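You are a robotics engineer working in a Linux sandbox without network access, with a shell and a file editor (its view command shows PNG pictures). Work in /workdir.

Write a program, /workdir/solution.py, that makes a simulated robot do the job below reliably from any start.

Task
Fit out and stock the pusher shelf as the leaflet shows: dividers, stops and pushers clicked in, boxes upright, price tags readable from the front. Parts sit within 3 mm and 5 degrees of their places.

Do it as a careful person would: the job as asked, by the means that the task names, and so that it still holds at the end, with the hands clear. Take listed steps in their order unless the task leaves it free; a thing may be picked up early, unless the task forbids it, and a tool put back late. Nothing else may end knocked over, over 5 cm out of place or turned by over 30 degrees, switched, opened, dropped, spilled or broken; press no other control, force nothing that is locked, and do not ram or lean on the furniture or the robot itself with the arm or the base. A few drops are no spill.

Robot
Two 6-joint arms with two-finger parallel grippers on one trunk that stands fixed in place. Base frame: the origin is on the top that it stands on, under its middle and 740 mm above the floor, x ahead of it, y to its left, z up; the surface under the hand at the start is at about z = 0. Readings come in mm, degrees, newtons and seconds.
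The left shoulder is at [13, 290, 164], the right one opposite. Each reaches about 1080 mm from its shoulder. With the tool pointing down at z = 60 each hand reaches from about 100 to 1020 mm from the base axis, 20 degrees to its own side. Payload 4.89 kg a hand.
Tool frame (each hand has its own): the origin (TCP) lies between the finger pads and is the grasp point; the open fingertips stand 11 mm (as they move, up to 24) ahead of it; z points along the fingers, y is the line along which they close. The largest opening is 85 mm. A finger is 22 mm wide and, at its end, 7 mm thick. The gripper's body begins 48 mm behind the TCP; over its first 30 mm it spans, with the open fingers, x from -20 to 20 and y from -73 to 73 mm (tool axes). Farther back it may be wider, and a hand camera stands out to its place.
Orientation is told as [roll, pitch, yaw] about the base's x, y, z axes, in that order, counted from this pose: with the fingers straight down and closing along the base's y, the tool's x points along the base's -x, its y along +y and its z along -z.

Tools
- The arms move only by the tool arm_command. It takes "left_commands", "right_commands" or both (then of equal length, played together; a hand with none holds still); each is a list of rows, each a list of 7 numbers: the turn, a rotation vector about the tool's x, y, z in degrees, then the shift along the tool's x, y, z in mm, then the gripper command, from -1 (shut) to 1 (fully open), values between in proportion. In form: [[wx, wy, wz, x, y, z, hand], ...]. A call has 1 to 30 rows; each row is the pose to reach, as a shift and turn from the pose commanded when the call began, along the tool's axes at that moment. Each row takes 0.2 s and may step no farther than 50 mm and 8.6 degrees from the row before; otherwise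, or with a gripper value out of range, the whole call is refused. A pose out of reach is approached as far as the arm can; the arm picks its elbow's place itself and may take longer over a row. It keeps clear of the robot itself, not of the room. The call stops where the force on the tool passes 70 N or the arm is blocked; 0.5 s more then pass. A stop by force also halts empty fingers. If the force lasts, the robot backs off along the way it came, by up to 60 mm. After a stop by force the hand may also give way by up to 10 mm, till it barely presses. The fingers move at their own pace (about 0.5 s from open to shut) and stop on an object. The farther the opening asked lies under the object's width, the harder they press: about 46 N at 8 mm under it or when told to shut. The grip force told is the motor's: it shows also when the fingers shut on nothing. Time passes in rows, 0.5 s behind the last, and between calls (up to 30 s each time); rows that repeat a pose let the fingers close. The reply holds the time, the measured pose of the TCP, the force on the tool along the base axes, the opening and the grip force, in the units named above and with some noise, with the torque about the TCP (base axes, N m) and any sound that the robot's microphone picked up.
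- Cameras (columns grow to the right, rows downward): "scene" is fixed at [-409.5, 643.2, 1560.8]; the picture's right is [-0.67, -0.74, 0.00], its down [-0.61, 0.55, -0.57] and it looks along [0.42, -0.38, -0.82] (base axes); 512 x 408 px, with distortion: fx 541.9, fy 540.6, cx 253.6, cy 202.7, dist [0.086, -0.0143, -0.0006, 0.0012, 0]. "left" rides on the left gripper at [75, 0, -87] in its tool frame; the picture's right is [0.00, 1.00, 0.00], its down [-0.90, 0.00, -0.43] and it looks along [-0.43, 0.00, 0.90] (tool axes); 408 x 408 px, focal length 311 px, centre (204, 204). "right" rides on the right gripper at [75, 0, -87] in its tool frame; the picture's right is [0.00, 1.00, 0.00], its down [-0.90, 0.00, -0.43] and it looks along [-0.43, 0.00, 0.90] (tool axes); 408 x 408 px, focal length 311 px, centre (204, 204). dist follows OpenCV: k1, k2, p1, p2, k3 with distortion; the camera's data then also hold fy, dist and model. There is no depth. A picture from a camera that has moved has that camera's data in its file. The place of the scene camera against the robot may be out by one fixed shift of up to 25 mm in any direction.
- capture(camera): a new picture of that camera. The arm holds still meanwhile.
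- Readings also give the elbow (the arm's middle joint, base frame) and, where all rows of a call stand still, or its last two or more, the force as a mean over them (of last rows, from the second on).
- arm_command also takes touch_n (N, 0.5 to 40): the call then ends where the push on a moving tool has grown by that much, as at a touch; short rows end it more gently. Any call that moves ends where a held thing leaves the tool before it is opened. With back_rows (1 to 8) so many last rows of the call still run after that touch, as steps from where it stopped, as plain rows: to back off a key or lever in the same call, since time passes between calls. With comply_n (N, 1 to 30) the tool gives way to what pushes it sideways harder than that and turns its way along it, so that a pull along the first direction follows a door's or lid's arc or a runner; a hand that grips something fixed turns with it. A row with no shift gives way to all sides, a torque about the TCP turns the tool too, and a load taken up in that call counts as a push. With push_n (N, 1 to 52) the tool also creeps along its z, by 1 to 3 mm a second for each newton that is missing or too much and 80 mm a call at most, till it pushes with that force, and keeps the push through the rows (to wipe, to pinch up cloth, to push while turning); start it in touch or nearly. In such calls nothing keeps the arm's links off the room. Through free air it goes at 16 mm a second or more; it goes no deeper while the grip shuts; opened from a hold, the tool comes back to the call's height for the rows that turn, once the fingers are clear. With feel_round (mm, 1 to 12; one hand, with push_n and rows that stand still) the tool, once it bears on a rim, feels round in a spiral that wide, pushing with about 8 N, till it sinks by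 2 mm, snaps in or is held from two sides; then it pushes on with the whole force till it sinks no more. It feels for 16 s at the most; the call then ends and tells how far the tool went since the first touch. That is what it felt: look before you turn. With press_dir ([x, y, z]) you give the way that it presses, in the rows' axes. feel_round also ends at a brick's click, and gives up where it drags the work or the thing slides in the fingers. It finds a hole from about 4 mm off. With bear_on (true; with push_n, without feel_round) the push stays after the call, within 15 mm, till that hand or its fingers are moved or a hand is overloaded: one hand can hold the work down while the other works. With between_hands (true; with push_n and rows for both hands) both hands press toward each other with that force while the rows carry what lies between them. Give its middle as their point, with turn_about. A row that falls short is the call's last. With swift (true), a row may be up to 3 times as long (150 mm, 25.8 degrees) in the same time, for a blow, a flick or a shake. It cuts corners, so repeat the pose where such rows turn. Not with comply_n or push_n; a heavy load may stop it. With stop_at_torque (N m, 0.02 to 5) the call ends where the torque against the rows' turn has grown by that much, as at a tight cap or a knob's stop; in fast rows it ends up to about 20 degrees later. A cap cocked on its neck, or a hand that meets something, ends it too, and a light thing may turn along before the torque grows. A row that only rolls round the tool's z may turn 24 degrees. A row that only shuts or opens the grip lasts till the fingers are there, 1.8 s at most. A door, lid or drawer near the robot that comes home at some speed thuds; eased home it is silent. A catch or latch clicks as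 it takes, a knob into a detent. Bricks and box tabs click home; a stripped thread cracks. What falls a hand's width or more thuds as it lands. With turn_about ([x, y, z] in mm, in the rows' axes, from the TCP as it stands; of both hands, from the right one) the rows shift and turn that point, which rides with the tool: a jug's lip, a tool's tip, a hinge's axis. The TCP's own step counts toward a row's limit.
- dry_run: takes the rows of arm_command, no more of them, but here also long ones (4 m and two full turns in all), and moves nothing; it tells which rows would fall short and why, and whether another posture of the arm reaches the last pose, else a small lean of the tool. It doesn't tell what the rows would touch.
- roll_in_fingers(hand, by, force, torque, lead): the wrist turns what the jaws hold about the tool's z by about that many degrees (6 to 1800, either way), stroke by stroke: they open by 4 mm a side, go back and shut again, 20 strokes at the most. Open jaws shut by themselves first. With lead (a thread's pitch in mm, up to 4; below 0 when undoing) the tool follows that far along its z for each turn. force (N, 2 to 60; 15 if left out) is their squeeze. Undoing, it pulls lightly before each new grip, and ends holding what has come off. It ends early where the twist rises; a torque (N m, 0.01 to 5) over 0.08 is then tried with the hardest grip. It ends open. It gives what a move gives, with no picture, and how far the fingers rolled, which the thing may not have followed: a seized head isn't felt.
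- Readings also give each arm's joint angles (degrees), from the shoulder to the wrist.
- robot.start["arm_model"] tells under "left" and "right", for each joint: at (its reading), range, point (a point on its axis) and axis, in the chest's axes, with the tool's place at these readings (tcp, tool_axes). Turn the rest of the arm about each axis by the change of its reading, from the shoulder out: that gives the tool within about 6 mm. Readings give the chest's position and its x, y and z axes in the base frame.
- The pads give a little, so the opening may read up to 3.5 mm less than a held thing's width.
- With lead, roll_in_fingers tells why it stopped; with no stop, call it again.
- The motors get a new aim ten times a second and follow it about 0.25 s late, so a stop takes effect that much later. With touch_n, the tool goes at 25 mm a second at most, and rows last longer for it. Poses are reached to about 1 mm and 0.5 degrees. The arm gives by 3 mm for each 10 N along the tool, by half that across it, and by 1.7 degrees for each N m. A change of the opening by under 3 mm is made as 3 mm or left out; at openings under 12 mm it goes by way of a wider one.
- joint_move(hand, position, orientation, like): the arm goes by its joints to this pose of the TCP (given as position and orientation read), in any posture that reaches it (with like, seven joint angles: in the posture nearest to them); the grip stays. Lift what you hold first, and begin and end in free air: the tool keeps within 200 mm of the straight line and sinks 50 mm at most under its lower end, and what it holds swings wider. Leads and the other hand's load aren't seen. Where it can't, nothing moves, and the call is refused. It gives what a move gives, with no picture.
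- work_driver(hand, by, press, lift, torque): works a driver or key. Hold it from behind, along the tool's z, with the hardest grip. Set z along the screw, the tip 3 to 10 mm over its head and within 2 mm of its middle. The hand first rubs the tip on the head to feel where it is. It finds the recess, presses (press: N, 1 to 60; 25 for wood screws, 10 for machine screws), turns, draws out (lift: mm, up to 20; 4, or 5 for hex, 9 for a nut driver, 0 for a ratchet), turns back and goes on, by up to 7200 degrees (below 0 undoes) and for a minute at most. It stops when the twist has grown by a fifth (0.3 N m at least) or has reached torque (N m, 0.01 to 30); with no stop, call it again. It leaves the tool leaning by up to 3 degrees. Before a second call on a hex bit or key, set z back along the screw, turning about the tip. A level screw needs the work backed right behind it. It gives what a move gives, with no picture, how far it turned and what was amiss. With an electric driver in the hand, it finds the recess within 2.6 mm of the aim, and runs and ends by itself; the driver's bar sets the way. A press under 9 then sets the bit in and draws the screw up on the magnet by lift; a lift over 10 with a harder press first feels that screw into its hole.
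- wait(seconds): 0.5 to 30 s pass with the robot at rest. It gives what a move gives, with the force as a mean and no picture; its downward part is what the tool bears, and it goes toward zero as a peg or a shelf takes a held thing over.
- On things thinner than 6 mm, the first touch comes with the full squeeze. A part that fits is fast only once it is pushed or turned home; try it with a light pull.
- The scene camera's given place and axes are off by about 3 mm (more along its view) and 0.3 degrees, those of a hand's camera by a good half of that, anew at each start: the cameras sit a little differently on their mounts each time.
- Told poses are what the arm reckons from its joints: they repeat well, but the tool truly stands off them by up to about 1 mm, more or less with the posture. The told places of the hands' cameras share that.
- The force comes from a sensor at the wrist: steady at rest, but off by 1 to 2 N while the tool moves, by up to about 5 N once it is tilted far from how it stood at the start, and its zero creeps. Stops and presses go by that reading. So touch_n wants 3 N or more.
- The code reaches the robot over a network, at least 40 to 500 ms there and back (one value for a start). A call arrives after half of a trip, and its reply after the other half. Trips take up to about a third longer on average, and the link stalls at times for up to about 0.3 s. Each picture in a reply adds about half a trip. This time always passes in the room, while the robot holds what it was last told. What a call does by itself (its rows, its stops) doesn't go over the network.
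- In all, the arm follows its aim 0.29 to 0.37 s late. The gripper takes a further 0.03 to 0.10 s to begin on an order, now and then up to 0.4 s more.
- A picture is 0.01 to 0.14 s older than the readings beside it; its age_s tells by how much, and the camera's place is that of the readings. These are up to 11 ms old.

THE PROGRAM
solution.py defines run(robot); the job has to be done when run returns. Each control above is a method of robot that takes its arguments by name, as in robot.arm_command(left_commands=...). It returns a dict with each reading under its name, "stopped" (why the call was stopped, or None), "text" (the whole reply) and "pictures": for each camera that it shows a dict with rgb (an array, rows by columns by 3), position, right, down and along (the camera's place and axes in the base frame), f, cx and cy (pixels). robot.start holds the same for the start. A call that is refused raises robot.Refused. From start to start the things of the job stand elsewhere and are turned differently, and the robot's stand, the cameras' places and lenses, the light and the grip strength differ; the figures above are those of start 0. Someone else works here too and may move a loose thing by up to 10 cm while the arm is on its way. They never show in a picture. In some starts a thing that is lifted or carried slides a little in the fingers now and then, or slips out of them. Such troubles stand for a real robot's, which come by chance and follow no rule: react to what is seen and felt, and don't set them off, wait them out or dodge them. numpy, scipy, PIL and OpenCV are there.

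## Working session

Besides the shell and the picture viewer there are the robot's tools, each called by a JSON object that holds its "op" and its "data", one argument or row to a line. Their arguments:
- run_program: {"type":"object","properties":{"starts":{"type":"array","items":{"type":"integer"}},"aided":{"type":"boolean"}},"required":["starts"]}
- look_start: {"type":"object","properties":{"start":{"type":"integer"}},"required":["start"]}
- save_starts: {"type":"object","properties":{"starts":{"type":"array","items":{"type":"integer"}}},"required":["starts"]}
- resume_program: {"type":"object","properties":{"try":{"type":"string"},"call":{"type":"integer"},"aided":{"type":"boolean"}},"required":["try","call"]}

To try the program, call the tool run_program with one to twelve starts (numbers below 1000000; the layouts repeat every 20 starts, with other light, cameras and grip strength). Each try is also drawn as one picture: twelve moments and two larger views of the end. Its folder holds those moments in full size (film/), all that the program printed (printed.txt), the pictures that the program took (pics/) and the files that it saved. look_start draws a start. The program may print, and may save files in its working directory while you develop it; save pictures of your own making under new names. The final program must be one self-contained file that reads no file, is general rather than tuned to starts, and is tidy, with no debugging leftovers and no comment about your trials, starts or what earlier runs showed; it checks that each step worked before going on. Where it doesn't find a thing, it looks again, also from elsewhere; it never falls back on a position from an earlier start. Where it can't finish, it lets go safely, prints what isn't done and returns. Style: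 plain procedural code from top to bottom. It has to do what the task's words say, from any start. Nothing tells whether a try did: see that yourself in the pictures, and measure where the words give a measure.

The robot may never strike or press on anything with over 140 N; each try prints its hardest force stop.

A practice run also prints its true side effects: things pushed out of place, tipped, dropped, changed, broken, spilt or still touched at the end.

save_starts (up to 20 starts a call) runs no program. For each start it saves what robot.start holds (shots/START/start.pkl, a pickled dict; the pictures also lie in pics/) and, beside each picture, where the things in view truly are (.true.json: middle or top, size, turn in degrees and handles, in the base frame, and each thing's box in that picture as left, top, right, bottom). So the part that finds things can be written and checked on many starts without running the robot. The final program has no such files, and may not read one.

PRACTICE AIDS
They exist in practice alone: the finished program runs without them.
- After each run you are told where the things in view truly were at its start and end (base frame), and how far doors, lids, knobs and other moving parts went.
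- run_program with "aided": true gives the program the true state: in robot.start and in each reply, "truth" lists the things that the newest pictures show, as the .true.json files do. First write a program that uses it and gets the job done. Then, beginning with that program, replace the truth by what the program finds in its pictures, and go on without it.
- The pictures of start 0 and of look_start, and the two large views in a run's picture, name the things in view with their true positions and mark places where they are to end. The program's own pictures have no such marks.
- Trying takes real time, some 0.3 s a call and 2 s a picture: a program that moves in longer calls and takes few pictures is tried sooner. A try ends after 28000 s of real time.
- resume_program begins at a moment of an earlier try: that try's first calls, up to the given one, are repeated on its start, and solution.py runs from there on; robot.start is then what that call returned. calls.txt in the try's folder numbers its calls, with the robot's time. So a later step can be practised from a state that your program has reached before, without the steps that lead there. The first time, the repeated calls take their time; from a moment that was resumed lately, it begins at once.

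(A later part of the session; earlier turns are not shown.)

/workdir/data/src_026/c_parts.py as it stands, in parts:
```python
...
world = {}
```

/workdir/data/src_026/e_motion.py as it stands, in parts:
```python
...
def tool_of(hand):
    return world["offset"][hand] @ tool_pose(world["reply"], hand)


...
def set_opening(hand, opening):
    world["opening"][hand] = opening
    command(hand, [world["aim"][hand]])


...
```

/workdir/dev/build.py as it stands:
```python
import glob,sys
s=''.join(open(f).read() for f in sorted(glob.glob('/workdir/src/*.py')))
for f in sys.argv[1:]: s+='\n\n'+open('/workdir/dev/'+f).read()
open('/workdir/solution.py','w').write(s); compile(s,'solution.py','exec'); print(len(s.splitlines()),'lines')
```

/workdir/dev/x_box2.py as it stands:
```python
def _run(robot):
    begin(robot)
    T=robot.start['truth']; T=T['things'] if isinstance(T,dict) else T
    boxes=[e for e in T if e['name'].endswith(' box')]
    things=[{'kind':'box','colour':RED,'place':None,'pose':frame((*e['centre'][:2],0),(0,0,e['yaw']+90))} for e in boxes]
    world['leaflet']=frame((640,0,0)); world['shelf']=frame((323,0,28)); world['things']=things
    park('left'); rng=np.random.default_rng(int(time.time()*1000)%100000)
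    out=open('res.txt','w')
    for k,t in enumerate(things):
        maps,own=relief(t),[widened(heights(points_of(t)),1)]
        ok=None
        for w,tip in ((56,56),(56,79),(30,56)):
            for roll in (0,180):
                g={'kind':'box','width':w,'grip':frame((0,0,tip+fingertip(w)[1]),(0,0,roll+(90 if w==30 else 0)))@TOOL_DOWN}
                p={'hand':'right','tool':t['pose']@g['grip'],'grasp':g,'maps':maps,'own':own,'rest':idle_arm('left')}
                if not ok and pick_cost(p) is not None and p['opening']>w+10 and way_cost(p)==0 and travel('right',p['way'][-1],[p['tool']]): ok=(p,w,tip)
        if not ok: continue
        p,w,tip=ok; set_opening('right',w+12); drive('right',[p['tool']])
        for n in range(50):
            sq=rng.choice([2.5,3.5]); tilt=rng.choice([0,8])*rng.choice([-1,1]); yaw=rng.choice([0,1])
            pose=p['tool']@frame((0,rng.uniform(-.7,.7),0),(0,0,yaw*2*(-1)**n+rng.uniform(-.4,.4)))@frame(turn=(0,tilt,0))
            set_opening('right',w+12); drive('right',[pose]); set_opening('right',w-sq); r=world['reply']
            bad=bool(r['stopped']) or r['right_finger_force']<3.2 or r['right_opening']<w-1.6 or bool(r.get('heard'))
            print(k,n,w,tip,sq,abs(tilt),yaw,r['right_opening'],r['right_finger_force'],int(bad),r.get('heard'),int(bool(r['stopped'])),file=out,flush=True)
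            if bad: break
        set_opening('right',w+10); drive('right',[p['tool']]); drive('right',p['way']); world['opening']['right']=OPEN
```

{"op": "run_program", "data": {
  "starts": [3,19,60,12,49,13],
  "aided": true
}}

```text
start 3: the program ran to its end; ended at 1063 s after 946 calls; force stops 0; side effects: none; picture: runs/027_start3/film.png
truly, at the start (base frame, mm): mini zip bag box middle [316.0, -326.0, 45.0], turned -95.0 degrees; mini zip bag box middle [487.0, -286.0, 45.0], turned -81.0 degrees; red price tag middle [221.0, -452.0, 8.0], turned -67.0 degrees; ice cube bag box middle [389.0, -336.0, 45.0], turned -113.0 degrees; ice cube bag box middle [405.0, -431.0, 45.0], turned -7.0 degrees; blue price tag middle [200.0, -270.0, 8.0], turned 25.0 degrees; bag clip box middle [307.0, -252.0, 45.0], turned -87.0 degrees; bag clip box middle [404.0, -251.0, 45.0], turned -114.0 degrees; green price tag middle [116.0, -244.0, 8.0], turned -81.0 degrees; shelf divider middle [188.0, 214.0, 27.0], turned -19.0 degrees; shelf divider middle [280.0, 218.0, 27.0], turned -7.0 degrees; shelf divider middle [438.0, 189.0, 27.0], turned -16.0 degrees; shelf divider middle [359.0, 217.0, 27.0], turned -12.0 degrees; front stop middle [259.0, 450.0, 18.0], turned -12.0 degrees; front stop middle [394.0, 329.0, 18.0], turned -16.0 degrees; lane pusher middle [289.0, 345.0, 33.0], turned -98.0 degrees
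truly, at the end (base frame, mm): mini zip bag box middle [311.0, -325.0, 45.0], turned -94.0 degrees; mini zip bag box middle [482.0, -286.0, 45.0], turned -81.0 degrees; red price tag middle [221.0, -452.0, 8.0], turned -67.0 degrees; ice cube bag box middle [385.0, -334.0, 45.0], turned -112.0 degrees; ice cube bag box middle [405.0, -431.0, 45.0], turned -6.0 degrees; blue price tag middle [200.0, -270.0, 8.0], turned 25.0 degrees; bag clip box middle [308.0, -251.0, 45.0], turned -87.0 degrees; bag clip box middle [403.0, -250.0, 45.0], turned -114.0 degrees; green price tag middle [116.0, -244.0, 8.0], turned -81.0 degrees; shelf divider middle [188.0, 214.0, 27.0], turned -19.0 degrees; shelf divider middle [280.0, 218.0, 27.0], turned -7.0 degrees; shelf divider middle [438.0, 189.0, 27.0], turned -16.0 degrees; shelf divider middle [359.0, 217.0, 27.0], turned -12.0 degrees; front stop middle [259.0, 450.0, 18.0], turned -12.0 degrees; front stop middle [394.0, 329.0, 18.0], turned -16.0 degrees; lane pusher middle [289.0, 345.0, 33.0], turned -98.0 degrees

start 19: the program ran to its end; ended at 1308 s after 946 calls; force stops 0; side effects: none; picture: runs/027_start19/film.png
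truly, at the start (base frame, mm): mini zip bag box middle [287.0, -332.0, 45.0], turned -75.0 degrees; mini zip bag box middle [403.0, -348.0, 45.0], turned -97.0 degrees; red price tag middle [347.0, -345.0, 8.0], turned -89.0 degrees; ice cube bag box middle [283.0, -456.0, 45.0], turned -55.0 degrees; ice cube bag box middle [421.0, -450.0, 45.0], turned 65.0 degrees; blue price tag middle [111.0, -163.0, 8.0], turned -84.0 degrees; bag clip box middle [312.0, -244.0, 45.0], turned -69.0 degrees; bag clip box middle [411.0, -260.0, 45.0], turned -82.0 degrees; shelf divider middle [123.0, 89.0, 27.0], turned -9.0 degrees; shelf divider middle [240.0, 200.0, 5.0], turned 6.0 degrees; shelf divider middle [334.0, 213.0, 5.0], turned 13.0 degrees; shelf divider middle [456.0, 203.0, 27.0], turned -13.0 degrees; lane pusher middle [92.0, 298.0, 33.0], turned -99.0 degrees; front stop middle [387.0, 438.0, 18.0], turned 2.0 degrees; lane pusher middle [268.0, 345.0, 33.0], turned -75.0 degrees; front stop middle [309.0, 413.0, 18.0], turned 39.0 degrees
truly, at the end (base frame, mm): mini zip bag box middle [285.0, -333.0, 45.0], turned -74.0 degrees; mini zip bag box middle [399.0, -347.0, 45.0], turned -97.0 degrees; red price tag middle [347.0, -345.0, 8.0], turned -89.0 degrees; ice cube bag box middle [283.0, -456.0, 45.0], turned -55.0 degrees; ice cube bag box middle [419.0, -449.0, 45.0], turned 64.0 degrees; blue price tag middle [111.0, -163.0, 8.0], turned -84.0 degrees; bag clip box middle [310.0, -245.0, 45.0], turned -69.0 degrees; bag clip box middle [409.0, -260.0, 45.0], turned -82.0 degrees; shelf divider middle [123.0, 89.0, 27.0], turned -9.0 degrees; shelf divider middle [240.0, 200.0, 5.0], turned 6.0 degrees; shelf divider middle [334.0, 213.0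, 5.0], turned 13.0 degrees; shelf divider middle [456.0, 203.0, 27.0], turned -13.0 degrees; front stop middle [202.0, 377.0, 18.0], turned 3.0 degrees; lane pusher middle [92.0, 298.0, 33.0], turned -99.0 degrees; front stop middle [387.0, 438.0, 18.0], turned 2.0 degrees; lane pusher middle [268.0, 345.0, 33.0], turned -75.0 degrees

start 60: the program ran to its end; ended at 575 s after 484 calls; force stops 0; side effects: push zip1 broken; push ice1 broken; push clip0 broken; push clip1 broken; picture: runs/027_start60/film.png
truly, at the start (base frame, mm): mini zip bag box middle [281.0, -316.0, 45.0], turned -99.0 degrees; mini zip bag box middle [458.0, -319.0, 45.0], turned -152.0 degrees; red price tag middle [255.0, -480.0, 8.0], turned -62.0 degrees; ice cube bag box middle [368.0, -343.0, 45.0], turned 179.0 degrees; ice cube bag box middle [477.0, -429.0, 45.0], turned -71.0 degrees; bag clip box middle [286.0, -239.0, 45.0], turned -49.0 degrees; bag clip box middle [414.0, -228.0, 45.0], turned -86.0 degrees; green price tag middle [334.0, -403.0, 8.0], turned -93.0 degrees; shelf divider middle [113.0, 114.0, 27.0], turned 31.0 degrees; shelf divider middle [202.0, 207.0, 27.0], turned -5.0 degrees; shelf divider middle [303.0, 220.0, 27.0], turned -4.0 degrees; shelf divider middle [420.0, 188.0, 27.0], turned -14.0 degrees; front stop middle [164.0, 338.0, 18.0], turned -28.0 degrees; lane pusher middle [233.0, 346.0, 18.0], turned 29.0 degrees; front stop middle [439.0, 311.0, 18.0], turned -6.0 degrees; lane pusher middle [299.0, 337.0, 33.0], turned -90.0 degrees
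truly, at the end (base frame, mm): mini zip bag box middle [280.0, -315.0, 45.0], turned -99.0 degrees; mini zip bag box middle [459.0, -319.0, 45.0], turned -152.0 degrees; red price tag middle [255.0, -480.0, 8.0], turned -62.0 degrees; ice cube bag box middle [368.0, -343.0, 45.0], turned 179.0 degrees; ice cube bag box middle [477.0, -429.0, 45.0], turned -71.0 degrees; bag clip box middle [286.0, -239.0, 45.0], turned -49.0 degrees; bag clip box middle [413.0, -227.0, 45.0], turned -86.0 degrees; green price tag middle [334.0, -403.0, 8.0], turned -93.0 degrees; shelf divider middle [113.0, 114.0, 27.0], turned 31.0 degrees; shelf divider middle [303.0, 220.0, 27.0], turned -4.0 degrees; shelf divider middle [420.0, 188.0, 27.0], turned -14.0 degrees; front stop middle [439.0, 311.0, 18.0], turned -6.0 degrees; lane pusher middle [299.0, 337.0, 33.0], turned -90.0 degrees; front stop middle [368.0, 436.0, 18.0], turned -13.0 degrees; lane pusher middle [378.0, 320.0, 33.0], turned -101.0 degrees; leaflet middle [613.0, -24.0, 133.0], turned -84.0 degrees

start 12: the program ran to its end; ended at 1048 s after 947 calls; force stops 0; side effects: none; picture: runs/027_start12/film.png
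truly, at the start (base frame, mm): mini zip bag box middle [306.0, -346.0, 45.0], turned -74.0 degrees; mini zip bag box middle [386.0, -354.0, 45.0], turned -126.0 degrees; ice cube bag box middle [284.0, -458.0, 45.0], turned -106.0 degrees; ice cube bag box middle [492.0, -421.0, 45.0], turned -102.0 degrees; blue price tag middle [126.0, -144.0, 8.0], turned -82.0 degrees; bag clip box middle [294.0, -246.0, 45.0], turned -27.0 degrees; bag clip box middle [417.0, -237.0, 45.0], turned -161.0 degrees; shelf divider middle [165.0, 142.0, 27.0], turned 11.0 degrees; shelf divider middle [257.0, 212.0, 27.0], turned 17.0 degrees; shelf divider middle [322.0, 216.0, 27.0], turned -6.0 degrees; shelf divider middle [417.0, 197.0, 27.0], turned -9.0 degrees; front stop middle [212.0, 422.0, 18.0], turned 28.0 degrees; lane pusher middle [133.0, 271.0, 33.0], turned -114.0 degrees; front stop middle [300.0, 431.0, 18.0], turned 23.0 degrees; lane pusher middle [242.0, 345.0, 33.0], turned -105.0 degrees; front stop middle [482.0, 321.0, 18.0], turned 31.0 degrees
truly, at the end (base frame, mm): mini zip bag box middle [304.0, -347.0, 45.0], turned -74.0 degrees; mini zip bag box middle [382.0, -349.0, 45.0], turned -125.0 degrees; red price tag middle [150.0, -340.0, 8.0], turned -70.0 degrees; ice cube bag box middle [283.0, -457.0, 45.0], turned -106.0 degrees; ice cube bag box middle [489.0, -420.0, 45.0], turned -101.0 degrees; blue price tag middle [126.0, -144.0, 8.0], turned -82.0 degrees; bag clip box middle [292.0, -250.0, 45.0], turned -28.0 degrees; bag clip box middle [417.0, -238.0, 45.0], turned -160.0 degrees; green price tag middle [132.0, -260.0, 8.0], turned -73.0 degrees; shelf divider middle [165.0, 142.0, 27.0], turned 11.0 degrees; shelf divider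 middle [257.0, 212.0, 27.0], turned 17.0 degrees; shelf divider middle [322.0, 216.0, 27.0], turned -6.0 degrees; shelf divider middle [417.0, 197.0, 27.0], turned -9.0 degrees; front stop middle [212.0, 422.0, 18.0], turned 28.0 degrees; lane pusher middle [133.0, 271.0, 33.0], turned -114.0 degrees; front stop middle [300.0, 431.0, 18.0], turned 23.0 degrees

start 49: the program ran to its end; ended at 1193 s after 932 calls; force stops 0; side effects: none; picture: runs/027_start49/film.png
truly, at the start (base frame, mm): mini zip bag box middle [426.0, -131.0, 45.0], turned -100.0 degrees; mini zip bag box middle [465.0, -254.0, 45.0], turned -100.0 degrees; red price tag middle [299.0, -259.0, 8.0], turned -55.0 degrees; ice cube bag box middle [375.0, -257.0, 45.0], turned -107.0 degrees; ice cube bag box middle [451.0, -356.0, 45.0], turned -63.0 degrees; blue price tag middle [146.0, -106.0, 8.0], turned -72.0 degrees; bag clip box middle [277.0, -149.0, 45.0], turned -98.0 degrees; bag clip box middle [494.0, -127.0, 45.0], turned -120.0 degrees; green price tag middle [130.0, -265.0, 8.0], turned -149.0 degrees; shelf divider middle [101.0, 248.0, 27.0], turned 1.0 degrees; shelf divider middle [248.0, 310.0, 27.0], turned 16.0 degrees; shelf divider middle [328.0, 312.0, 27.0], turned -11.0 degrees; shelf divider middle [480.0, 204.0, 27.0], turned 2.0 degrees; lane pusher middle [315.0, 445.0, 33.0], turned -85.0 degrees; front stop middle [466.0, 502.0, 18.0], turned 16.0 degrees; lane pusher middle [409.0, 298.0, 33.0], turned -121.0 degrees
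truly, at the end (base frame, mm): mini zip bag box middle [425.0, -131.0, 45.0], turned -101.0 degrees; mini zip bag box middle [463.0, -254.0, 45.0], turned -100.0 degrees; red price tag middle [299.0, -259.0, 8.0], turned -55.0 degrees; ice cube bag box middle [373.0, -258.0, 45.0], turned -106.0 degrees; ice cube bag box middle [444.0, -358.0, 45.0], turned -62.0 degrees; blue price tag middle [146.0, -106.0, 8.0], turned -72.0 degrees; bag clip box middle [275.0, -149.0, 45.0], turned -98.0 degrees; bag clip box middle [492.0, -126.0, 45.0], turned -121.0 degrees; green price tag middle [130.0, -265.0, 8.0], turned -149.0 degrees; shelf divider middle [101.0, 248.0, 27.0], turned 1.0 degrees; shelf divider middle [248.0, 310.0, 27.0], turned 16.0 degrees; shelf divider middle [328.0, 312.0, 27.0], turned -11.0 degrees; shelf divider middle [480.0, 204.0, 27.0], turned 2.0 degrees; front stop middle [226.0, 539.0, 6.0], turned -148.0 degrees; lane pusher middle [204.0, 361.0, 33.0], turned -177.0 degrees; front stop middle [251.0, 446.0, 18.0], turned -14.0 degrees

start 13: the program ran to its end; ended at 1124 s after 948 calls; force stops 0; side effects: none; picture: runs/027_start13/film.png
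truly, at the start (base frame, mm): mini zip bag box middle [154.0, -169.0, 45.0], turned -130.0 degrees; mini zip bag box middle [395.0, -250.0, 45.0], turned -78.0 degrees; red price tag middle [140.0, -264.0, 8.0], turned -98.0 degrees; ice cube bag box middle [298.0, -291.0, 45.0], turned -104.0 degrees; ice cube bag box middle [362.0, -371.0, 45.0], turned 53.0 degrees; blue price tag middle [141.0, -48.0, 8.0], turned -81.0 degrees; bag clip box middle [307.0, -199.0, 45.0], turned -99.0 degrees; bag clip box middle [391.0, -141.0, 45.0], turned -89.0 degrees; green price tag middle [249.0, -150.0, 8.0], turned -110.0 degrees; shelf divider middle [99.0, 182.0, 27.0], turned -33.0 degrees; shelf divider middle [222.0, 269.0, 27.0], turned -36.0 degrees; shelf divider middle [324.0, 301.0, 27.0], turned -4.0 degrees; shelf divider middle [416.0, 280.0, 27.0], turned -3.0 degrees; front stop middle [176.0, 523.0, 18.0], turned 13.0 degrees; lane pusher middle [299.0, 437.0, 33.0], turned -90.0 degrees; front stop middle [517.0, 378.0, 18.0], turned -24.0 degrees
truly, at the end (base frame, mm): mini zip bag box middle [155.0, -170.0, 45.0], turned -130.0 degrees; mini zip bag box middle [392.0, -251.0, 45.0], turned -78.0 degrees; red price tag middle [140.0, -264.0, 8.0], turned -98.0 degrees; ice cube bag box middle [297.0, -291.0, 45.0], turned -103.0 degrees; ice cube bag box middle [359.0, -369.0, 45.0], turned 54.0 degrees; blue price tag middle [141.0, -48.0, 8.0], turned -81.0 degrees; bag clip box middle [305.0, -198.0, 45.0], turned -100.0 degrees; bag clip box middle [387.0, -140.0, 45.0], turned -89.0 degrees; green price tag middle [249.0, -150.0, 8.0], turned -110.0 degrees; shelf divider middle [99.0, 182.0, 27.0], turned -33.0 degrees; shelf divider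 middle [222.0, 269.0, 27.0], turned -36.0 degrees; shelf divider middle [324.0, 301.0, 27.0], turned -4.0 degrees; shelf divider middle [416.0, 280.0, 27.0], turned -3.0 degrees; lane pusher middle [234.0, 428.0, 18.0], turned -171.0 degrees; front stop middle [318.0, 541.0, 6.0], turned -16.0 degrees; lane pusher middle [299.0, 437.0, 33.0], turned -90.0 degrees
```

```bash
cd /workdir; for r in runs/027_*; do echo == $r $(wc -l < $r/res.txt); awk '$10==1' $r/res.txt; done; cat runs/027_start60/res.txt | awk '{printf "%s.%s(%s,%s,%s):%s/%s ", $1,$2,$5,$6,$7,$8,$9}' | cut -c1-5000
```

```text
== runs/027_start12 300
== runs/027_start13 300
== runs/027_start19 300
== runs/027_start3 300
== runs/027_start49 295
5 44 56 56 2.5 8 1 54.7 5.1 1 None 1
== runs/027_start60 146
1 0 56 56 2.5 8 0 54.0 0.1 1 crack 1
2 46 56 56 2.5 8 0 53.2 0.1 1 None 1
3 12 56 56 2.5 8 0 52.0 0.0 1 crack 1
4 13 56 56 2.5 0 0 53.6 0.0 1 crack 1
5 20 56 56 3.5 0 0 52.4 0.1 1 crack 1
0.0(3.5,0,0):29.2/14.4 0.1(2.5,0,1):29.6/8.0 0.2(2.5,8,1):29.6/10.3 0.3(3.5,0,1):29.6/16.0 0.4(2.5,8,1):30.0/8.0 0.5(3.5,0,0):29.6/15.1 0.6(2.5,8,0):29.6/8.7 0.7(2.5,0,1):29.6/13.3 0.8(3.5,8,0):29.2/15.8 0.9(2.5,8,0):29.6/8.5 0.10(3.5,8,0):29.2/15.7 0.11(3.5,8,0):29.2/16.5 0.12(2.5,0,1):29.6/9.4 0.13(3.5,8,0):29.6/15.3 0.14(3.5,0,1):29.6/16.2 0.15(3.5,8,0):29.6/16.4 0.16(2.5,8,1):29.6/8.8 0.17(2.5,0,1):29.6/7.5 0.18(2.5,0,1):29.6/7.6 0.19(2.5,8,1):29.6/7.7 0.20(3.5,8,0):29.2/10.5 0.21(3.5,8,1):29.2/11.6 0.22(3.5,8,1):29.2/12.1 0.23(2.5,0,0):29.2/7.9 0.24(3.5,8,0):29.2/10.8 0.25(2.5,8,1):29.2/8.0 0.26(3.5,0,0):29.2/10.2 0.27(3.5,0,0):29.2/11.3 0.28(2.5,8,0):29.2/7.0 0.29(3.5,8,1):29.2/10.1 0.30(2.5,8,1):29.6/7.9 0.31(2.5,8,0):29.2/7.8 0.32(2.5,0,0):29.2/6.4 0.33(2.5,0,1):29.2/8.2 0.34(2.5,0,0):29.2/6.5 0.35(3.5,8,0):29.2/10.3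 0.36(3.5,8,0):29.2/11.6 0.37(3.5,0,0):29.2/11.1 0.38(3.5,8,1):29.2/12.0 0.39(2.5,8,1):29.6/7.8 0.40(3.5,0,0):29.2/11.1 0.41(3.5,0,0):29.2/11.0 0.42(2.5,0,0):29.2/7.8 0.43(3.5,0,1):29.2/10.2 0.44(3.5,8,1):29.2/11.4 0.45(2.5,8,0):29.2/8.0 0.46(3.5,0,0):29.2/10.4 0.47(3.5,8,0):29.2/11.5 0.48(2.5,8,0):29.2/8.4 0.49(3.5,8,0):29.2/10.2 1.0(2.5,8,0):54.0/0.1 2.0(2.5,8,1):55.6/8.4 2.1(3.5,8,0):55.2/9.6 2.2(2.5,0,1):55.6/7.4 2.3(2.5,8,1):56.0/9.6 2.4(2.5,0,0):55.2/7.3 2.5(3.5,8,1):55.6/10.6 2.6(3.5,8,1):55.6/13.0 2.7(3.5,8,0):55.2/10.8 2.8(3.5,0,0):55.2/10.9 2.9(2.5,8,0):55.2/8.0 2.10(2.5,0,1):55.6/6.9 2.11(3.5,8,1):55.6/15.6 2.12(3.5,0,0):55.2/11.8 2.13(3.5,8,1):55.6/13.3 2.14(3.5,0,0):55.2/10.8 2.15(3.5,8,0):55.2/11.5 2.16(2.5,8,0):55.2/7.5 2.17(3.5,0,1):55.6/11.9 2.18(3.5,8,1):55.6/11.0 2.19(3.5,0,1):56.0/13.6 2.20(2.5,8,0):55.6/6.2 2.21(3.5,0,0):55.2/9.4 2.22(2.5,8,1):55.6/7.7 2.23(3.5,8,1):56.0/16.3 2.24(3.5,0,1):55.2/15.0 2.25(3.5,0,1):55.6/14.4 2.26(3.5,8,1):55.6/11.3 2.27(3.5,0,1):55.6/11.4 2.28(2.5,8,0):55.2/6.6 2.29(2.5,8,0):55.6/6.2 2.30(2.5,8,1):55.2/9.1 2.31(3.5,0,1):55.6/10.6 2.32(2.5,0,1):56.0/9.6 2.33(3.5,8,0):54.8/14.5 2.34(3.5,0,0):55.2/13.3 2.35(2.5,8,1):55.6/8.7 2.36(3.5,0,0):55.6/10.8 2.37(2.5,0,1):55.2/7.3 2.38(3.5,0,1):56.0/17.1 2.39(3.5,8,1):55.2/10.6 2.40(3.5,0,0):55.6/12.2 2.41(3.5,0,1):55.2/11.2 2.42(2.5,8,1):56.0/10.4 2.43(2.5,8,0):55.2/8.6 2.44(2.5,0,1):56.0/8.8 2.45(2.5,8,1):56.0/10.4 2.46(2.5,8,0):53.2/0.1 3.0(2.5,8,1):55.6/8.5 3.1(3.5,0,0):55.2/10.3 3.2(2.5,0,1):55.6/8.5 3.3(3.5,0,1):55.6/10.0 3.4(3.5,8,1):55.6/16.1 3.5(2.5,8,0):55.2/6.9 3.6(2.5,0,1):55.6/7.2 3.7(2.5,8,0):54.8/5.9 3.8(2.5,0,1):54.8/5.6 3.9(2.5,8,0):54.4/5.7 3.10(3.5,8,0):54.4/9.3 3.11(2.5,8,1):55.6/6.9 3.12(2.5,8,0):52.0/0.0 4.0(3.5,8,1):55.6/11.3 4.1(2.5,0,1):56.0/7.6 4.2(2.5,8,1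):55.6/9.0 4.3(3.5,8,0):55.2/10.7 4.4(3.5,8,0):55.2/11.0 4.5(3.5,8,1):55.6/11.8 4.6(3.5,8,1):55.6/14.3 4.7(3.5,0,0):55.2/10.0 4.8(2.5,0,0):55.2/7.2 4.9(3.5,8,1):55.2/10.9 4.10(2.5,8,0):55.6/8.1 4.11(3.5,0,0):55.2/10.0 4.12(2.5,8,1):55.6/8.6 4.13(2.5,0,0):53.6/0.0 5.0(3.5,0,0):55.2/12.0 5.1(2.5,0,0):55.2/8.7 5.2(3.5,0,0):55.2/10.5 5.3(3.5,8,1):55.2/11.5 5.4(2.5,8,1):56.0/9.9 5.5(3.5,0,0):55.2/13.1 5.6(3.5,0,1):55.6/12.6 5.7(3.5,8,0):55.6/11.9 5.8(3.5,0,0):55.2/11.8 5.9(3.5,8,1):55.6/12.6 5.10(3.5,8,1):56.0/14.9 5.11(3.5,8,0):55.2/9.7 5.12(3.5,0,1):55.6/11.7 5.13(2.5,8,1):56.0/9.2 5.14(3.5,8,1):55.2/12.5 5.15(2.5,0,0):55.2/8.6 5.16(3.5,8,0):55.2/10.6 5.17(2.5,8,0):55.2/7.9 5.18(3.5,0,1):56.0/12.5 5.19(2.5,0,0):54.4/4.3 5.20(3.5,0,0):52.4/0.1 
```

```bash
cd /workdir; cat > dev/t41.py <<'E'
import re,glob,os,numpy as np
for d in sorted(glob.glob('runs/02[3-6]*')+glob.glob('runs/015*')):
    if not os.path.exists(d+'/moves.txt'): continue
    mv=open(d+'/moves.txt').read().split('\n')
    f=[];t=[];b=[];bo=[]
    for i,l in enumerate(mv[1:],1):
        m=re.match(r'(\d+) (\S+) \w+ 1 \[(.*?)\] \{\} .* o (\S+) (\S+) ',l)
        p=re.match(r'(\d+) (\d\S+) ',mv[i-1])
        if m and p and 'touch_n\': 7' in mv[i-1]:
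            g=float(m[3].split(',')[-1])
            if g==-1 and float(m[4])>2: f.append(float(m[5])); t.append(float(m[2])-float(p[2]))
            if g==0.26: b.append((m[4],m[5],round(float(m[2])-float(p[2]),1)))
    print(d[5:],np.round(np.median(f),1) if f else None,np.round(np.median(t),2) if t else None,' '.join(f'{a}/{c}/{e}' for a,c,e in b[:4]))
E
python3 dev/t41.py
```

```text
015_start0 40.9 1.2 55.7/5.6/1.4 55.2/7.5/1.2 55.7/5.8/1.1 55.2/7.9/1.1
015_start1 51.9 1.3 55.1/7.3/2.1 55.1/7.5/1.9 55.1/7.5/2.1
015_start13 54.4 1.2 55.6/5.8/1.2 53.6/0.0/1.9 53.6/1.1/1.4 53.6/1.9/1.2
015_start16 49.4 1.5 55.1/8.5/1.5 55.1/11.2/2.3 55.1/8.2/1.4
015_start19 44.4 1.4 55.3/11.0/1.6 55.7/8.2/1.4 55.3/10.9/1.6
015_start3 53.0 1.1 55.4/12.5/1.2 55.8/8.9/1.1 55.4/12.4/1.3
015_start5 43.8 1.1 
015_start7 32.9 1.2 55.8/6.2/1.2 55.8/4.4/1.3 55.8/6.3/1.2 55.8/4.5/1.3
023_start11 46.6 1.2 
023_start16 49.3 1.5 
023_start2 33.7 1.4 55.7/6.6/1.3 55.7/8.9/1.5 55.7/9.0/1.5 55.2/8.5/1.6
023_start8 39.8 1.3 55.4/7.8/1.3 55.4/6.0/1.3 55.1/7.7/1.3 55.4/5.4/1.3
024_start10 35.2 1.2 55.5/6.3/1.2 55.5/7.3/1.2 55.2/8.8/1.4 55.5/6.5/1.2
024_start12 37.1 1.1 54.0/0.1/1.2 54.0/0.0/1.1 55.6/5.5/1.1 55.6/7.7/1.1
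024_start14 38.8 1.2 55.7/8.0/1.2 55.7/8.0/1.1 55.7/8.4/1.2
024_start16 49.5 1.5 55.1/12.0/1.7 55.1/8.5/1.6 55.1/11.7/1.7
024_start4 39.6 1.2 56.0/5.5/1.2 55.6/8.2/1.9 55.6/5.7/1.3 55.6/8.4/1.2
024_start6 52.6 1.35 
025_start43 44.0 1.3 55.1/7.8/1.2 55.6/6.3/1.3 55.1/8.6/1.3
025_start44 52.3 1.2 55.1/8.5/1.2 55.1/9.5/2.2 55.1/9.5/1.2
025_start46 44.8 1.2 55.2/8.0/1.2 55.5/7.2/2.1 55.2/7.7/1.2
025_start47 44.2 1.1 
025_start48 40.8 1.15 55.7/5.6/1.1 55.7/8.1/1.1 55.2/8.3/1.8 55.7/5.4/1.1
025_start49 45.7 1.3 55.4/6.3/1.2 54.4/3.1/2.1 55.1/7.5/2.1
025_start51 42.2 1.3 55.6/5.5/1.3 55.6/6.3/2.2 55.3/6.0/1.9 55.6/5.5/1.3
025_start55 55.5 1.1 55.2/9.0/1.0 55.6/7.1/1.0 55.6/8.3/1.7 55.6/9.9/1.1
025_start57 30.9 1.2 55.7/6.3/1.2 55.0/8.1/1.4 55.0/8.4/1.5
025_start58 39.5 1.2 55.1/10.5/1.4 55.6/7.3/1.2 55.1/9.9/1.4
026_start45 41.1 1.3 55.6/5.9/1.2 55.2/8.0/1.4 55.6/6.5/1.6
026_start50 30.7 1.2 55.6/6.4/1.1 55.6/4.3/1.1 55.6/6.5/1.1
026_start52 58.6 1.3 55.2/9.4/1.2 55.2/9.6/1.3 55.2/9.5/1.2
026_start53 38.8 1.1 55.2/7.0/1.1 55.6/5.7/1.1 55.6/5.4/1.5
026_start54 43.0 1.4 55.2/11.0/1.7 55.2/7.7/1.4 55.2/11.5/1.6
026_start56 43.2 1.2 55.6/7.6/1.1 55.2/11.1/1.4 55.2/8.4/1.2
026_start59 41.5 1.3 55.1/6.9/1.3 55.1/8.9/1.5 55.1/7.4/1.3
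026_start60 54.9 1.2 55.6/7.0/1.2 53.6/0.1/1.7 55.2/9.2/1.1
026_start61 32.5 1.3 55.6/6.6/1.3 55.2/6.2/1.3 55.6/4.5/1.3 55.2/7.0/1.3
026_start62 50.0 1.05 55.2/7.5/1.1 55.2/7.8/1.0 55.2/11.7/1.2
026_start67 42.6 1.2 55.7/5.5/1.3 55.0/7.9/1.2 55.7/5.7/1.2
026_start75 44.7 1.1 55.1/7.2/1.1 55.1/8.0/1.1 55.6/5.5/1.1 55.6/6.9/1.7
```

```bash
cd /workdir; python3 - <<'E'
import numpy as np,glob
for d in sorted(glob.glob('runs/027*')):
    R=[l.split() for l in open(d+'/res.txt')]
    for sq in ('2.5','3.5'):
      for yaw in '01':
        x=np.array([[float(r[7]),float(r[8])] for r in R if r[2]=='56' and r[4]==sq and r[6]==yaw])
        print(d[5:],sq,yaw,len(x),np.percentile(x[:,0],[0,10,50,100]),np.percentile(x[:,1],[0,10,50,90,100]).round(1))
E
grep -n crack -B3 runs/027_start60/moves.txt | cut -c1-230
```

```text
027_start12 2.5 0 80 [55.2 55.6 55.6 55.9] [4.5 4.9 5.8 7.4 7.9]
027_start12 2.5 1 86 [55.6 55.6 55.9 56.9] [ 4.6  5.6  6.8  8.8 10.3]
027_start12 3.5 0 59 [55.2 55.2 55.2 55.9] [ 6.8  7.5  8.4 10.1 10.7]
027_start12 3.5 1 75 [55.2 55.6 55.9 56.4] [ 7.4  8.   9.9 11.8 12.6]
027_start13 2.5 0 80 [55.2 55.2 55.6 56. ] [ 6.2  6.5  7.6  9.4 10.2]
027_start13 2.5 1 81 [55.6 55.6 56.  56.4] [ 6.   7.1  8.5 10.3 12.8]
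027_start13 3.5 0 65 [55.2 55.2 55.2 55.6] [ 9.2  9.7 11.1 12.2 13.1]
027_start13 3.5 1 74 [55.2 55.6 55.6 56.4] [ 9.4 10.2 12.1 14.1 16.6]
027_start19 2.5 0 79 [55.3 55.3 55.7 55.7] [ 6.9  7.4 10.6 11.5 12. ]
027_start19 2.5 1 73 [55.7 55.7 56.  56.4] [ 7.2  7.8 10.7 14.  15.7]
027_start19 3.5 0 72 [55.3 55.3 55.3 55.7] [12.6 13.  14.5 15.8 17.1]
027_start19 3.5 1 76 [55.3 55.3 55.7 56.4] [13.2 13.4 16.3 18.8 22.1]
027_start3 2.5 0 56 [55.4 55.4 55.4 56.2] [ 7.7  8.1  9.6 12.9 13.3]
027_start3 2.5 1 59 [55.4 55.8 55.8 56.2] [ 8.2  9.1 10.8 14.8 16.5]
027_start3 3.5 0 71 [55.  55.4 55.4 55.8] [13.9 15.3 16.  18.3 18.7]
027_start3 3.5 1 64 [55.4 55.4 55.8 56.2] [13.6 15.7 16.6 21.  22.7]
027_start49 2.5 0 76 [55.1  55.1  55.25 55.4 ] [ 4.9  5.9  6.9  9.6 10.7]
027_start49 2.5 1 83 [54.7 55.4 55.4 56.5] [ 5.1  6.5  7.8 10.8 12.6]
027_start49 3.5 0 58 [54.7 55.1 55.1 55.4] [ 8.2  8.5  9.6 11.5 13.2]
027_start49 3.5 1 78 [54.7 55.1 55.4 56.5] [ 8.   8.8 11.1 13.8 17.8]
027_start60 2.5 0 20 [52.   53.56 55.2  55.6 ] [0.  0.1 6.8 8.6 8.7]
027_start60 2.5 1 22 [54.8  55.24 55.6  56.  ] [ 5.6  6.9  8.6  9.9 10.4]
027_start60 3.5 0 25 [52.4  54.96 55.2  55.6 ] [ 0.1  9.5 10.8 12.7 14.5]
027_start60 3.5 1 29 [55.2 55.2 55.6 56. ] [10.  10.6 12.5 15.7 17.1]
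165-165 200.5 right 4 [-0.13, -0.05, 0.08, 0.14, 0.14, 154.98, 0.6] {} -> [458.0, -319.3, 76.1] [-0.1, 0.0, -61.9] F [-0.1, 0.0, -0.2] T [-0.01, -0.03, 0.02] o 68.0 0.0 None 
166-166 201.5 right 1 [-0.0, 0.0, -0.0, -0.0, 0.0, 0.0, 0.6] {} -> [457.9, -319.3, 76.0] [-0.1, 0.0, -61.9] F [-0.1, 0.4, -0.2] T [-0.06, -0.01, 0.02] o 68.0 0.0 None 
167-167 202.6 right 2 [-0.09, 8.0, 0.17, 0.17, 0.83, 0.02, 0.6] {} -> [459.1, -318.6, 75.6] [0.0, 7.8, -62.2] F [-1.0, 0.2, 0.2] T [-0.03, -0.15, -0.01] o 68.0 0.0 None 
168:168 204.9 right 1 [-0.0, 0.0, 0.0, 0.0, -0.0, -0.0, 0.26] {} -> [459.3, -318.7, 75.6] [0.0, 7.8, -62.2] F [0.0, 0.8, 0.2] T [-0.12, 0.01, 0.01] o 54.0 0.1 crack stopped in row 1 (right hand): the held thing left the tool; the 
--
359-359 429.3 right 1 [-0.0, 0.0, -0.0, -0.0, 0.0, -0.0, 0.26] {} -> [477.1, -428.9, 76.3] [0.1, -7.8, 21.4] F [-0.1, -0.6, 1.1] T [0.08, 0.0, 0.02] o 55.6 6.9 None 
360-360 430.4 right 1 [0.0, -0.0, 0.0, 0.0, -0.0, -0.0, 0.6] {} -> [477.2, -428.6, 75.3] [0.1, -7.8, 21.4] F [-0.3, -0.4, 0.3] T [0.05, -0.04, 0.02] o 68.0 0.1 None 
361-361 431.4 right 1 [0.4, -0.18, 2.23, 0.19, -0.13, -0.3, 0.6] {} -> [476.9, -428.9, 75.8] [0.0, -8.4, 19.1] F [-0.4, -0.3, 0.3] T [0.04, -0.05, 0.0] o 68.0 0.0 None 
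362:362 433.0 right 1 [-0.0, 0.0, 0.0, 0.0, 0.0, 0.0, 0.26] {} -> [477.2, -429.0, 75.5] [0.0, -8.4, 19.1] F [-0.1, 0.0, -0.1] T [-0.01, -0.01, 0.02] o 52.0 0.0 crack stopped in row 1 (right hand): the held thing left the tool; the
--
408-408 485.6 right 1 [-0.0, -0.0, 0.0, 0.0, -0.0, 0.0, 0.26] {} -> [285.8, -238.5, 75.6] [-0.2, 8.2, 38.9] F [0.3, 0.1, 1.4] T [-0.02, 0.01, 0.0] o 55.6 8.6 None 
409-409 486.9 right 1 [0.0, 0.0, -0.0, 0.0, 0.0, 0.0, 0.6] {} -> [285.8, -238.5, 75.6] [-0.2, 8.2, 38.9] F [-0.2, 0.2, 0.3] T [-0.03, -0.02, 0.01] o 68.0 0.0 None 
410-410 488.1 right 2 [-0.03, -8.18, -1.97, 0.19, -0.27, -0.35, 0.6] {} -> [285.9, -239.4, 75.9] [0.1, -0.2, 41.0] F [-0.1, -0.1, 0.6] T [0.01, -0.03, -0.01] o 68.0 0.1 None 
411:411 490.0 right 1 [-0.0, -0.0, 0.0, 0.0, 0.0, 0.0, 0.26] {} -> [285.8, -239.4, 76.1] [0.3, -0.2, 41.0] F [-0.1, -0.1, 0.6] T [0.03, 0.0, 0.01] o 53.6 0.0 crack stopped in row 1 (right hand): the held thing left the tool; the c
--
478-478 567.5 right 1 [-0.0, 0.0, -0.0, 0.0, 0.0, 0.0, 0.26] {} -> [413.9, -228.1, 76.1] [0.1, 0.0, 4.1] F [0.1, 0.7, 0.8] T [-0.09, 0.02, 0.02] o 54.4 4.3 None 
479-479 568.6 right 1 [0.0, 0.0, -0.0, 0.0, 0.0, 0.0, 0.6] {} -> [413.9, -228.0, 76.0] [0.1, 0.0, 4.1] F [-0.1, 0.2, 0.1] T [-0.03, 0.0, 0.0] o 68.0 0.0 None 
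480-480 569.6 right 1 [0.09, 0.0, -0.09, -0.08, 0.37, -0.02, 0.6] {} -> [413.9, -228.1, 76.0] [0.1, 0.0, 4.1] F [0.0, 0.6, -0.1] T [-0.08, 0.01, 0.01] o 68.0 0.0 None 
481:481 571.1 right 1 [0.0, 0.0, 0.0, 0.0, 0.0, 0.0, 0.24] {} -> [414.4, -227.2, 75.5] [-0.3, 0.2, 4.5] F [-0.3, 0.3, 0.2] T [-0.05, -0.04, 0.01] o 52.4 0.1 crack stopped in row 1 (right hand): the held thing left the tool; the co
```

```bash
cd /workdir; python3 - <<'E'
s=open('dev/x_box2.py').read()
i=s.index("        for n in range(50):"); j=s.index("        set_opening('right',w+10); drive")
s=s[:i]+'''        proto=PROTOS[(k+int(rng.integers(1)))%len(PROTOS)]
        for n in range(CALLS):
            seq=[]
            for c in range(5):
                seq+=[w+rng.uniform(5,24)]+[w+x+rng.uniform(-.15,.15) for x in proto]
            r=world['reply']=robot.arm_command(right_commands=[[0,0,0,0,0,0,float(o/42.5-1)] for o in seq])
            bad=bool(r['stopped']) or r['right_finger_force']<3.2 or r['right_opening']<w-1.4 or bool(r.get('heard'))
            print(k,n,w,tip,str(proto).replace(' ',''),r['clock'],r['right_opening'],r['right_finger_force'],int(bad),r.get('heard'),*([np.round(seq,1).tolist(),r['stopped']] if bad else []),file=out,flush=True)
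            if bad:
                world['aim']['right']=tool_of('right'); set_opening('right',w+8); set_opening('right',w-6.5); r=world['reply']
                print('  AFTER',r['right_opening'],r['right_finger_force'],r.get('heard'),file=out,flush=True); break
'''+s[j:]
s="PROTOS=[(-2.5,),(-0.4,-3.6)]; CALLS=24\n"+s
open('dev/x_box3.py','w').write(s)
E
python3 dev/build.py x_log.py x_box3.py
```

```text
2009 lines
```

{"op": "run_program", "data": {
  "starts": [3,60,13,19],
  "aided": true
}}

```text
start 3: the program ran to its end; ended at 885 s after 190 calls; force stops 0; side effects: none; picture: runs/028_start3/film.png
truly, at the start (base frame, mm): mini zip bag box middle [316.0, -326.0, 45.0], turned -95.0 degrees; mini zip bag box middle [487.0, -286.0, 45.0], turned -81.0 degrees; red price tag middle [221.0, -452.0, 8.0], turned -67.0 degrees; ice cube bag box middle [389.0, -336.0, 45.0], turned -113.0 degrees; ice cube bag box middle [405.0, -431.0, 45.0], turned -7.0 degrees; blue price tag middle [200.0, -270.0, 8.0], turned 25.0 degrees; bag clip box middle [307.0, -252.0, 45.0], turned -87.0 degrees; bag clip box middle [404.0, -251.0, 45.0], turned -114.0 degrees; green price tag middle [116.0, -244.0, 8.0], turned -81.0 degrees; shelf divider middle [188.0, 214.0, 27.0], turned -19.0 degrees; shelf divider middle [280.0, 218.0, 27.0], turned -7.0 degrees; shelf divider middle [438.0, 189.0, 27.0], turned -16.0 degrees; shelf divider middle [359.0, 217.0, 27.0], turned -12.0 degrees; front stop middle [259.0, 450.0, 18.0], turned -12.0 degrees; front stop middle [394.0, 329.0, 18.0], turned -16.0 degrees; lane pusher middle [289.0, 345.0, 33.0], turned -98.0 degrees
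truly, at the end (base frame, mm): mini zip bag box middle [299.0, -324.0, 45.0], turned -95.0 degrees; mini zip bag box middle [483.0, -287.0, 45.0], turned -81.0 degrees; red price tag middle [221.0, -452.0, 8.0], turned -67.0 degrees; ice cube bag box middle [372.0, -330.0, 45.0], turned -113.0 degrees; ice cube bag box middle [405.0, -430.0, 45.0], turned -7.0 degrees; blue price tag middle [200.0, -270.0, 8.0], turned 25.0 degrees; bag clip box middle [307.0, -249.0, 45.0], turned -87.0 degrees; bag clip box middle [402.0, -249.0, 45.0], turned -114.0 degrees; green price tag middle [116.0, -244.0, 8.0], turned -81.0 degrees; shelf divider middle [188.0, 214.0, 27.0], turned -19.0 degrees; shelf divider middle [280.0, 218.0, 27.0], turned -7.0 degrees; shelf divider middle [438.0, 189.0, 27.0], turned -16.0 degrees; shelf divider middle [359.0, 217.0, 27.0], turned -12.0 degrees; front stop middle [259.0, 450.0, 18.0], turned -12.0 degrees; front stop middle [394.0, 329.0, 18.0], turned -16.0 degrees; lane pusher middle [289.0, 345.0, 33.0], turned -98.0 degrees

start 60: the program ran to its end; ended at 557 s after 134 calls; force stops 0; side effects: push zip0 broken; push ice0 broken; push clip0 broken; picture: runs/028_start60/film.png
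truly, at the start (base frame, mm): mini zip bag box middle [281.0, -316.0, 45.0], turned -99.0 degrees; mini zip bag box middle [458.0, -319.0, 45.0], turned -152.0 degrees; red price tag middle [255.0, -480.0, 8.0], turned -62.0 degrees; ice cube bag box middle [368.0, -343.0, 45.0], turned 179.0 degrees; ice cube bag box middle [477.0, -429.0, 45.0], turned -71.0 degrees; bag clip box middle [286.0, -239.0, 45.0], turned -49.0 degrees; bag clip box middle [414.0, -228.0, 45.0], turned -86.0 degrees; green price tag middle [334.0, -403.0, 8.0], turned -93.0 degrees; shelf divider middle [113.0, 114.0, 27.0], turned 31.0 degrees; shelf divider middle [202.0, 207.0, 27.0], turned -5.0 degrees; shelf divider middle [303.0, 220.0, 27.0], turned -4.0 degrees; shelf divider middle [420.0, 188.0, 27.0], turned -14.0 degrees; front stop middle [164.0, 338.0, 18.0], turned -28.0 degrees; lane pusher middle [233.0, 346.0, 18.0], turned 29.0 degrees; front stop middle [439.0, 311.0, 18.0], turned -6.0 degrees; lane pusher middle [299.0, 337.0, 33.0], turned -90.0 degrees
truly, at the end (base frame, mm): mini zip bag box middle [281.0, -316.0, 45.0], turned -99.0 degrees; mini zip bag box middle [457.0, -317.0, 45.0], turned -152.0 degrees; red price tag middle [255.0, -480.0, 8.0], turned -62.0 degrees; ice cube bag box middle [367.0, -343.0, 45.0], turned 179.0 degrees; ice cube bag box middle [475.0, -430.0, 45.0], turned -71.0 degrees; bag clip box middle [285.0, -239.0, 45.0], turned -49.0 degrees; bag clip box middle [409.0, -228.0, 45.0], turned -86.0 degrees; green price tag middle [334.0, -403.0, 8.0], turned -93.0 degrees; shelf divider middle [113.0, 114.0, 27.0], turned 31.0 degrees; shelf divider middle [303.0, 220.0, 27.0], turned -4.0 degrees; shelf divider middle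 [420.0, 188.0, 27.0], turned -14.0 degrees; front stop middle [439.0, 311.0, 18.0], turned -6.0 degrees; lane pusher middle [299.0, 337.0, 33.0], turned -90.0 degrees; front stop middle [368.0, 436.0, 18.0], turned -13.0 degrees; lane pusher middle [378.0, 320.0, 33.0], turned -101.0 degrees; leaflet middle [613.0, -24.0, 133.0], turned -84.0 degrees

start 13: the program ran to its end; ended at 733 s after 170 calls; force stops 0; side effects: none; picture: runs/028_start13/film.png
truly, at the start (base frame, mm): mini zip bag box middle [154.0, -169.0, 45.0], turned -130.0 degrees; mini zip bag box middle [395.0, -250.0, 45.0], turned -78.0 degrees; red price tag middle [140.0, -264.0, 8.0], turned -98.0 degrees; ice cube bag box middle [298.0, -291.0, 45.0], turned -104.0 degrees; ice cube bag box middle [362.0, -371.0, 45.0], turned 53.0 degrees; blue price tag middle [141.0, -48.0, 8.0], turned -81.0 degrees; bag clip box middle [307.0, -199.0, 45.0], turned -99.0 degrees; bag clip box middle [391.0, -141.0, 45.0], turned -89.0 degrees; green price tag middle [249.0, -150.0, 8.0], turned -110.0 degrees; shelf divider middle [99.0, 182.0, 27.0], turned -33.0 degrees; shelf divider middle [222.0, 269.0, 27.0], turned -36.0 degrees; shelf divider middle [324.0, 301.0, 27.0], turned -4.0 degrees; shelf divider middle [416.0, 280.0, 27.0], turned -3.0 degrees; front stop middle [176.0, 523.0, 18.0], turned 13.0 degrees; lane pusher middle [299.0, 437.0, 33.0], turned -90.0 degrees; front stop middle [517.0, 378.0, 18.0], turned -24.0 degrees
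truly, at the end (base frame, mm): mini zip bag box middle [154.0, -168.0, 45.0], turned -130.0 degrees; mini zip bag box middle [392.0, -250.0, 45.0], turned -78.0 degrees; red price tag middle [140.0, -264.0, 8.0], turned -98.0 degrees; ice cube bag box middle [294.0, -290.0, 45.0], turned -104.0 degrees; ice cube bag box middle [358.0, -368.0, 45.0], turned 53.0 degrees; blue price tag middle [141.0, -48.0, 8.0], turned -81.0 degrees; bag clip box middle [298.0, -196.0, 45.0], turned -99.0 degrees; bag clip box middle [387.0, -141.0, 45.0], turned -89.0 degrees; green price tag middle [249.0, -150.0, 8.0], turned -110.0 degrees; shelf divider middle [99.0, 182.0, 27.0], turned -33.0 degrees; shelf divider middle [222.0, 269.0, 27.0], turned -36.0 degrees; shelf divider middle [324.0, 301.0, 27.0], turned -4.0 degrees; shelf divider middle [416.0, 280.0, 27.0], turned -3.0 degrees; lane pusher middle [234.0, 428.0, 18.0], turned -171.0 degrees; front stop middle [318.0, 541.0, 6.0], turned -16.0 degrees; lane pusher middle [299.0, 437.0, 33.0], turned -90.0 degrees

start 19: the program ran to its end; ended at 928 s after 190 calls; force stops 0; side effects: none; picture: runs/028_start19/film.png
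truly, at the start (base frame, mm): mini zip bag box middle [287.0, -332.0, 45.0], turned -75.0 degrees; mini zip bag box middle [403.0, -348.0, 45.0], turned -97.0 degrees; red price tag middle [347.0, -345.0, 8.0], turned -89.0 degrees; ice cube bag box middle [283.0, -456.0, 45.0], turned -55.0 degrees; ice cube bag box middle [421.0, -450.0, 45.0], turned 65.0 degrees; blue price tag middle [111.0, -163.0, 8.0], turned -84.0 degrees; bag clip box middle [312.0, -244.0, 45.0], turned -69.0 degrees; bag clip box middle [411.0, -260.0, 45.0], turned -82.0 degrees; shelf divider middle [123.0, 89.0, 27.0], turned -9.0 degrees; shelf divider middle [240.0, 200.0, 5.0], turned 6.0 degrees; shelf divider middle [334.0, 213.0, 5.0], turned 13.0 degrees; shelf divider middle [456.0, 203.0, 27.0], turned -13.0 degrees; lane pusher middle [92.0, 298.0, 33.0], turned -99.0 degrees; front stop middle [387.0, 438.0, 18.0], turned 2.0 degrees; lane pusher middle [268.0, 345.0, 33.0], turned -75.0 degrees; front stop middle [309.0, 413.0, 18.0], turned 39.0 degrees
truly, at the end (base frame, mm): mini zip bag box middle [280.0, -333.0, 45.0], turned -75.0 degrees; mini zip bag box middle [399.0, -346.0, 45.0], turned -97.0 degrees; red price tag middle [347.0, -345.0, 8.0], turned -89.0 degrees; ice cube bag box middle [282.0, -457.0, 45.0], turned -55.0 degrees; ice cube bag box middle [420.0, -448.0, 45.0], turned 65.0 degrees; blue price tag middle [111.0, -163.0, 8.0], turned -84.0 degrees; bag clip box middle [301.0, -248.0, 45.0], turned -69.0 degrees; bag clip box middle [406.0, -260.0, 45.0], turned -82.0 degrees; shelf divider middle [123.0, 89.0, 27.0], turned -9.0 degrees; shelf divider middle [240.0, 200.0, 5.0], turned 6.0 degrees; shelf divider middle [334.0, 213.0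, 5.0], turned 13.0 degrees; shelf divider middle [456.0, 203.0, 27.0], turned -13.0 degrees; front stop middle [202.0, 377.0, 18.0], turned 3.0 degrees; lane pusher middle [92.0, 298.0, 33.0], turned -99.0 degrees; front stop middle [387.0, 438.0, 18.0], turned 2.0 degrees; lane pusher middle [268.0, 345.0, 33.0], turned -75.0 degrees
```

```bash
cd /workdir; cat > dev/t42.py <<'E'
import sys,glob,collections
tot=collections.defaultdict(lambda:[0,0,0])
for d in sorted(glob.glob(f'runs/{sys.argv[1]}_*')):
    L=open(d+'/res.txt').read().split('\n'); per={}
    for i,l in enumerate(L):
        r=l.split()
        if not r or r[0]=='AFTER': continue
        per[r[0]]=(r[2],r[4],int(r[1])+1,r[6],r[7],l[l.find('['):][:260]+L[i+1] if r[8]=='1' else '',r[9])
        tot[r[4]][0]+=5; tot[r[4]][1]+=r[8]=='1'; tot[r[4]][2]+=r[9]=='crack'
    print(d)
    for k,v in per.items():
        if v[5] or len(sys.argv)>2: print('  ',k,*v)
print(dict(tot))
E
python3 dev/t42.py 028 all
```

```text
runs/028_start13
   0 56 (-2.5,) 24 55.6 6.2  None
   1 56 (-0.4,-3.6) 24 55.2 11.1  None
   2 56 (-2.5,) 8 54.0 1.3 [74.6, 53.5, 71.4, 53.6, 68.9, 53.4, 79.1, 53.5, 62.0, 53.6] stopped in row 10 (right hand): the held thing left the tool; the commanded pose is now the measured one  AFTER 53.2 16.9 None None
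   3 56 (-0.4,-3.6) 24 55.2 14.0  None
   4 56 (-2.5,) 14 54.4 3.7 [76.1, 53.4, 76.5, 53.5, 78.5, 53.5, 66.8, 53.6, 67.1, 53.6] stopped in row 10 (right hand): the held thing left the tool; the commanded pose is now the measured one  AFTER 53.6 16.5 None None
   5 56 (-0.4,-3.6) 24 55.2 13.8  None
runs/028_start19
   0 56 (-2.5,) 24 55.7 6.1  None
   1 56 (-0.4,-3.6) 24 55.3 16.4  None
   2 56 (-2.5,) 24 55.3 11.1  None
   3 56 (-0.4,-3.6) 24 55.3 16.1  None
   4 56 (-2.5,) 24 55.7 8.4  None
   5 56 (-0.4,-3.6) 24 55.3 16.9  None
runs/028_start3
   0 56 (-2.5,) 24 55.4 13.0  None
   1 56 (-0.4,-3.6) 24 55.0 17.6  None
   2 56 (-2.5,) 24 55.4 11.7  None
   3 56 (-0.4,-3.6) 24 55.4 15.6  None
   4 30 (-2.5,) 24 29.6 14.1  None
   5 56 (-0.4,-3.6) 24 55.0 19.3  None
runs/028_start60
   0 30 (-2.5,) 7 27.2 0.0 [52.9, 27.4, 40.4, 27.5, 48.7, 27.4, 50.6, 27.5, 43.3, 27.6] stopped in row 10 (right hand): the held thing left the tool; the commanded pose is now the measured one  AFTER 26.0 11.8 None crack
   1 56 (-0.4,-3.6) 24 55.2 9.6  None
   2 56 (-2.5,) 2 53.6 0.1 [70.7, 53.6, 78.4, 53.5, 64.9, 53.5, 73.2, 53.4, 65.6, 53.6] stopped in row 10 (right hand): the held thing left the tool; the commanded pose is now the measured one  AFTER 51.6 9.5 None crack
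   3 56 (-0.4,-3.6) 24 54.8 14.3  None
   4 56 (-2.5,) 1 53.6 0.0 [64.5, 53.4, 78.7, 53.5, 71.7, 53.4, 73.5, 53.5, 65.1, 53.5] stopped in row 10 (right hand): the held thing left the tool; the commanded pose is now the measured one  AFTER 50.8 5.8 None crack
   5 56 (-0.4,-3.6) 24 54.8 14.1  None
{'(-2.5,)': [1000, 5, 3], '(-0.4,-3.6)': [1440, 0, 0]}
```

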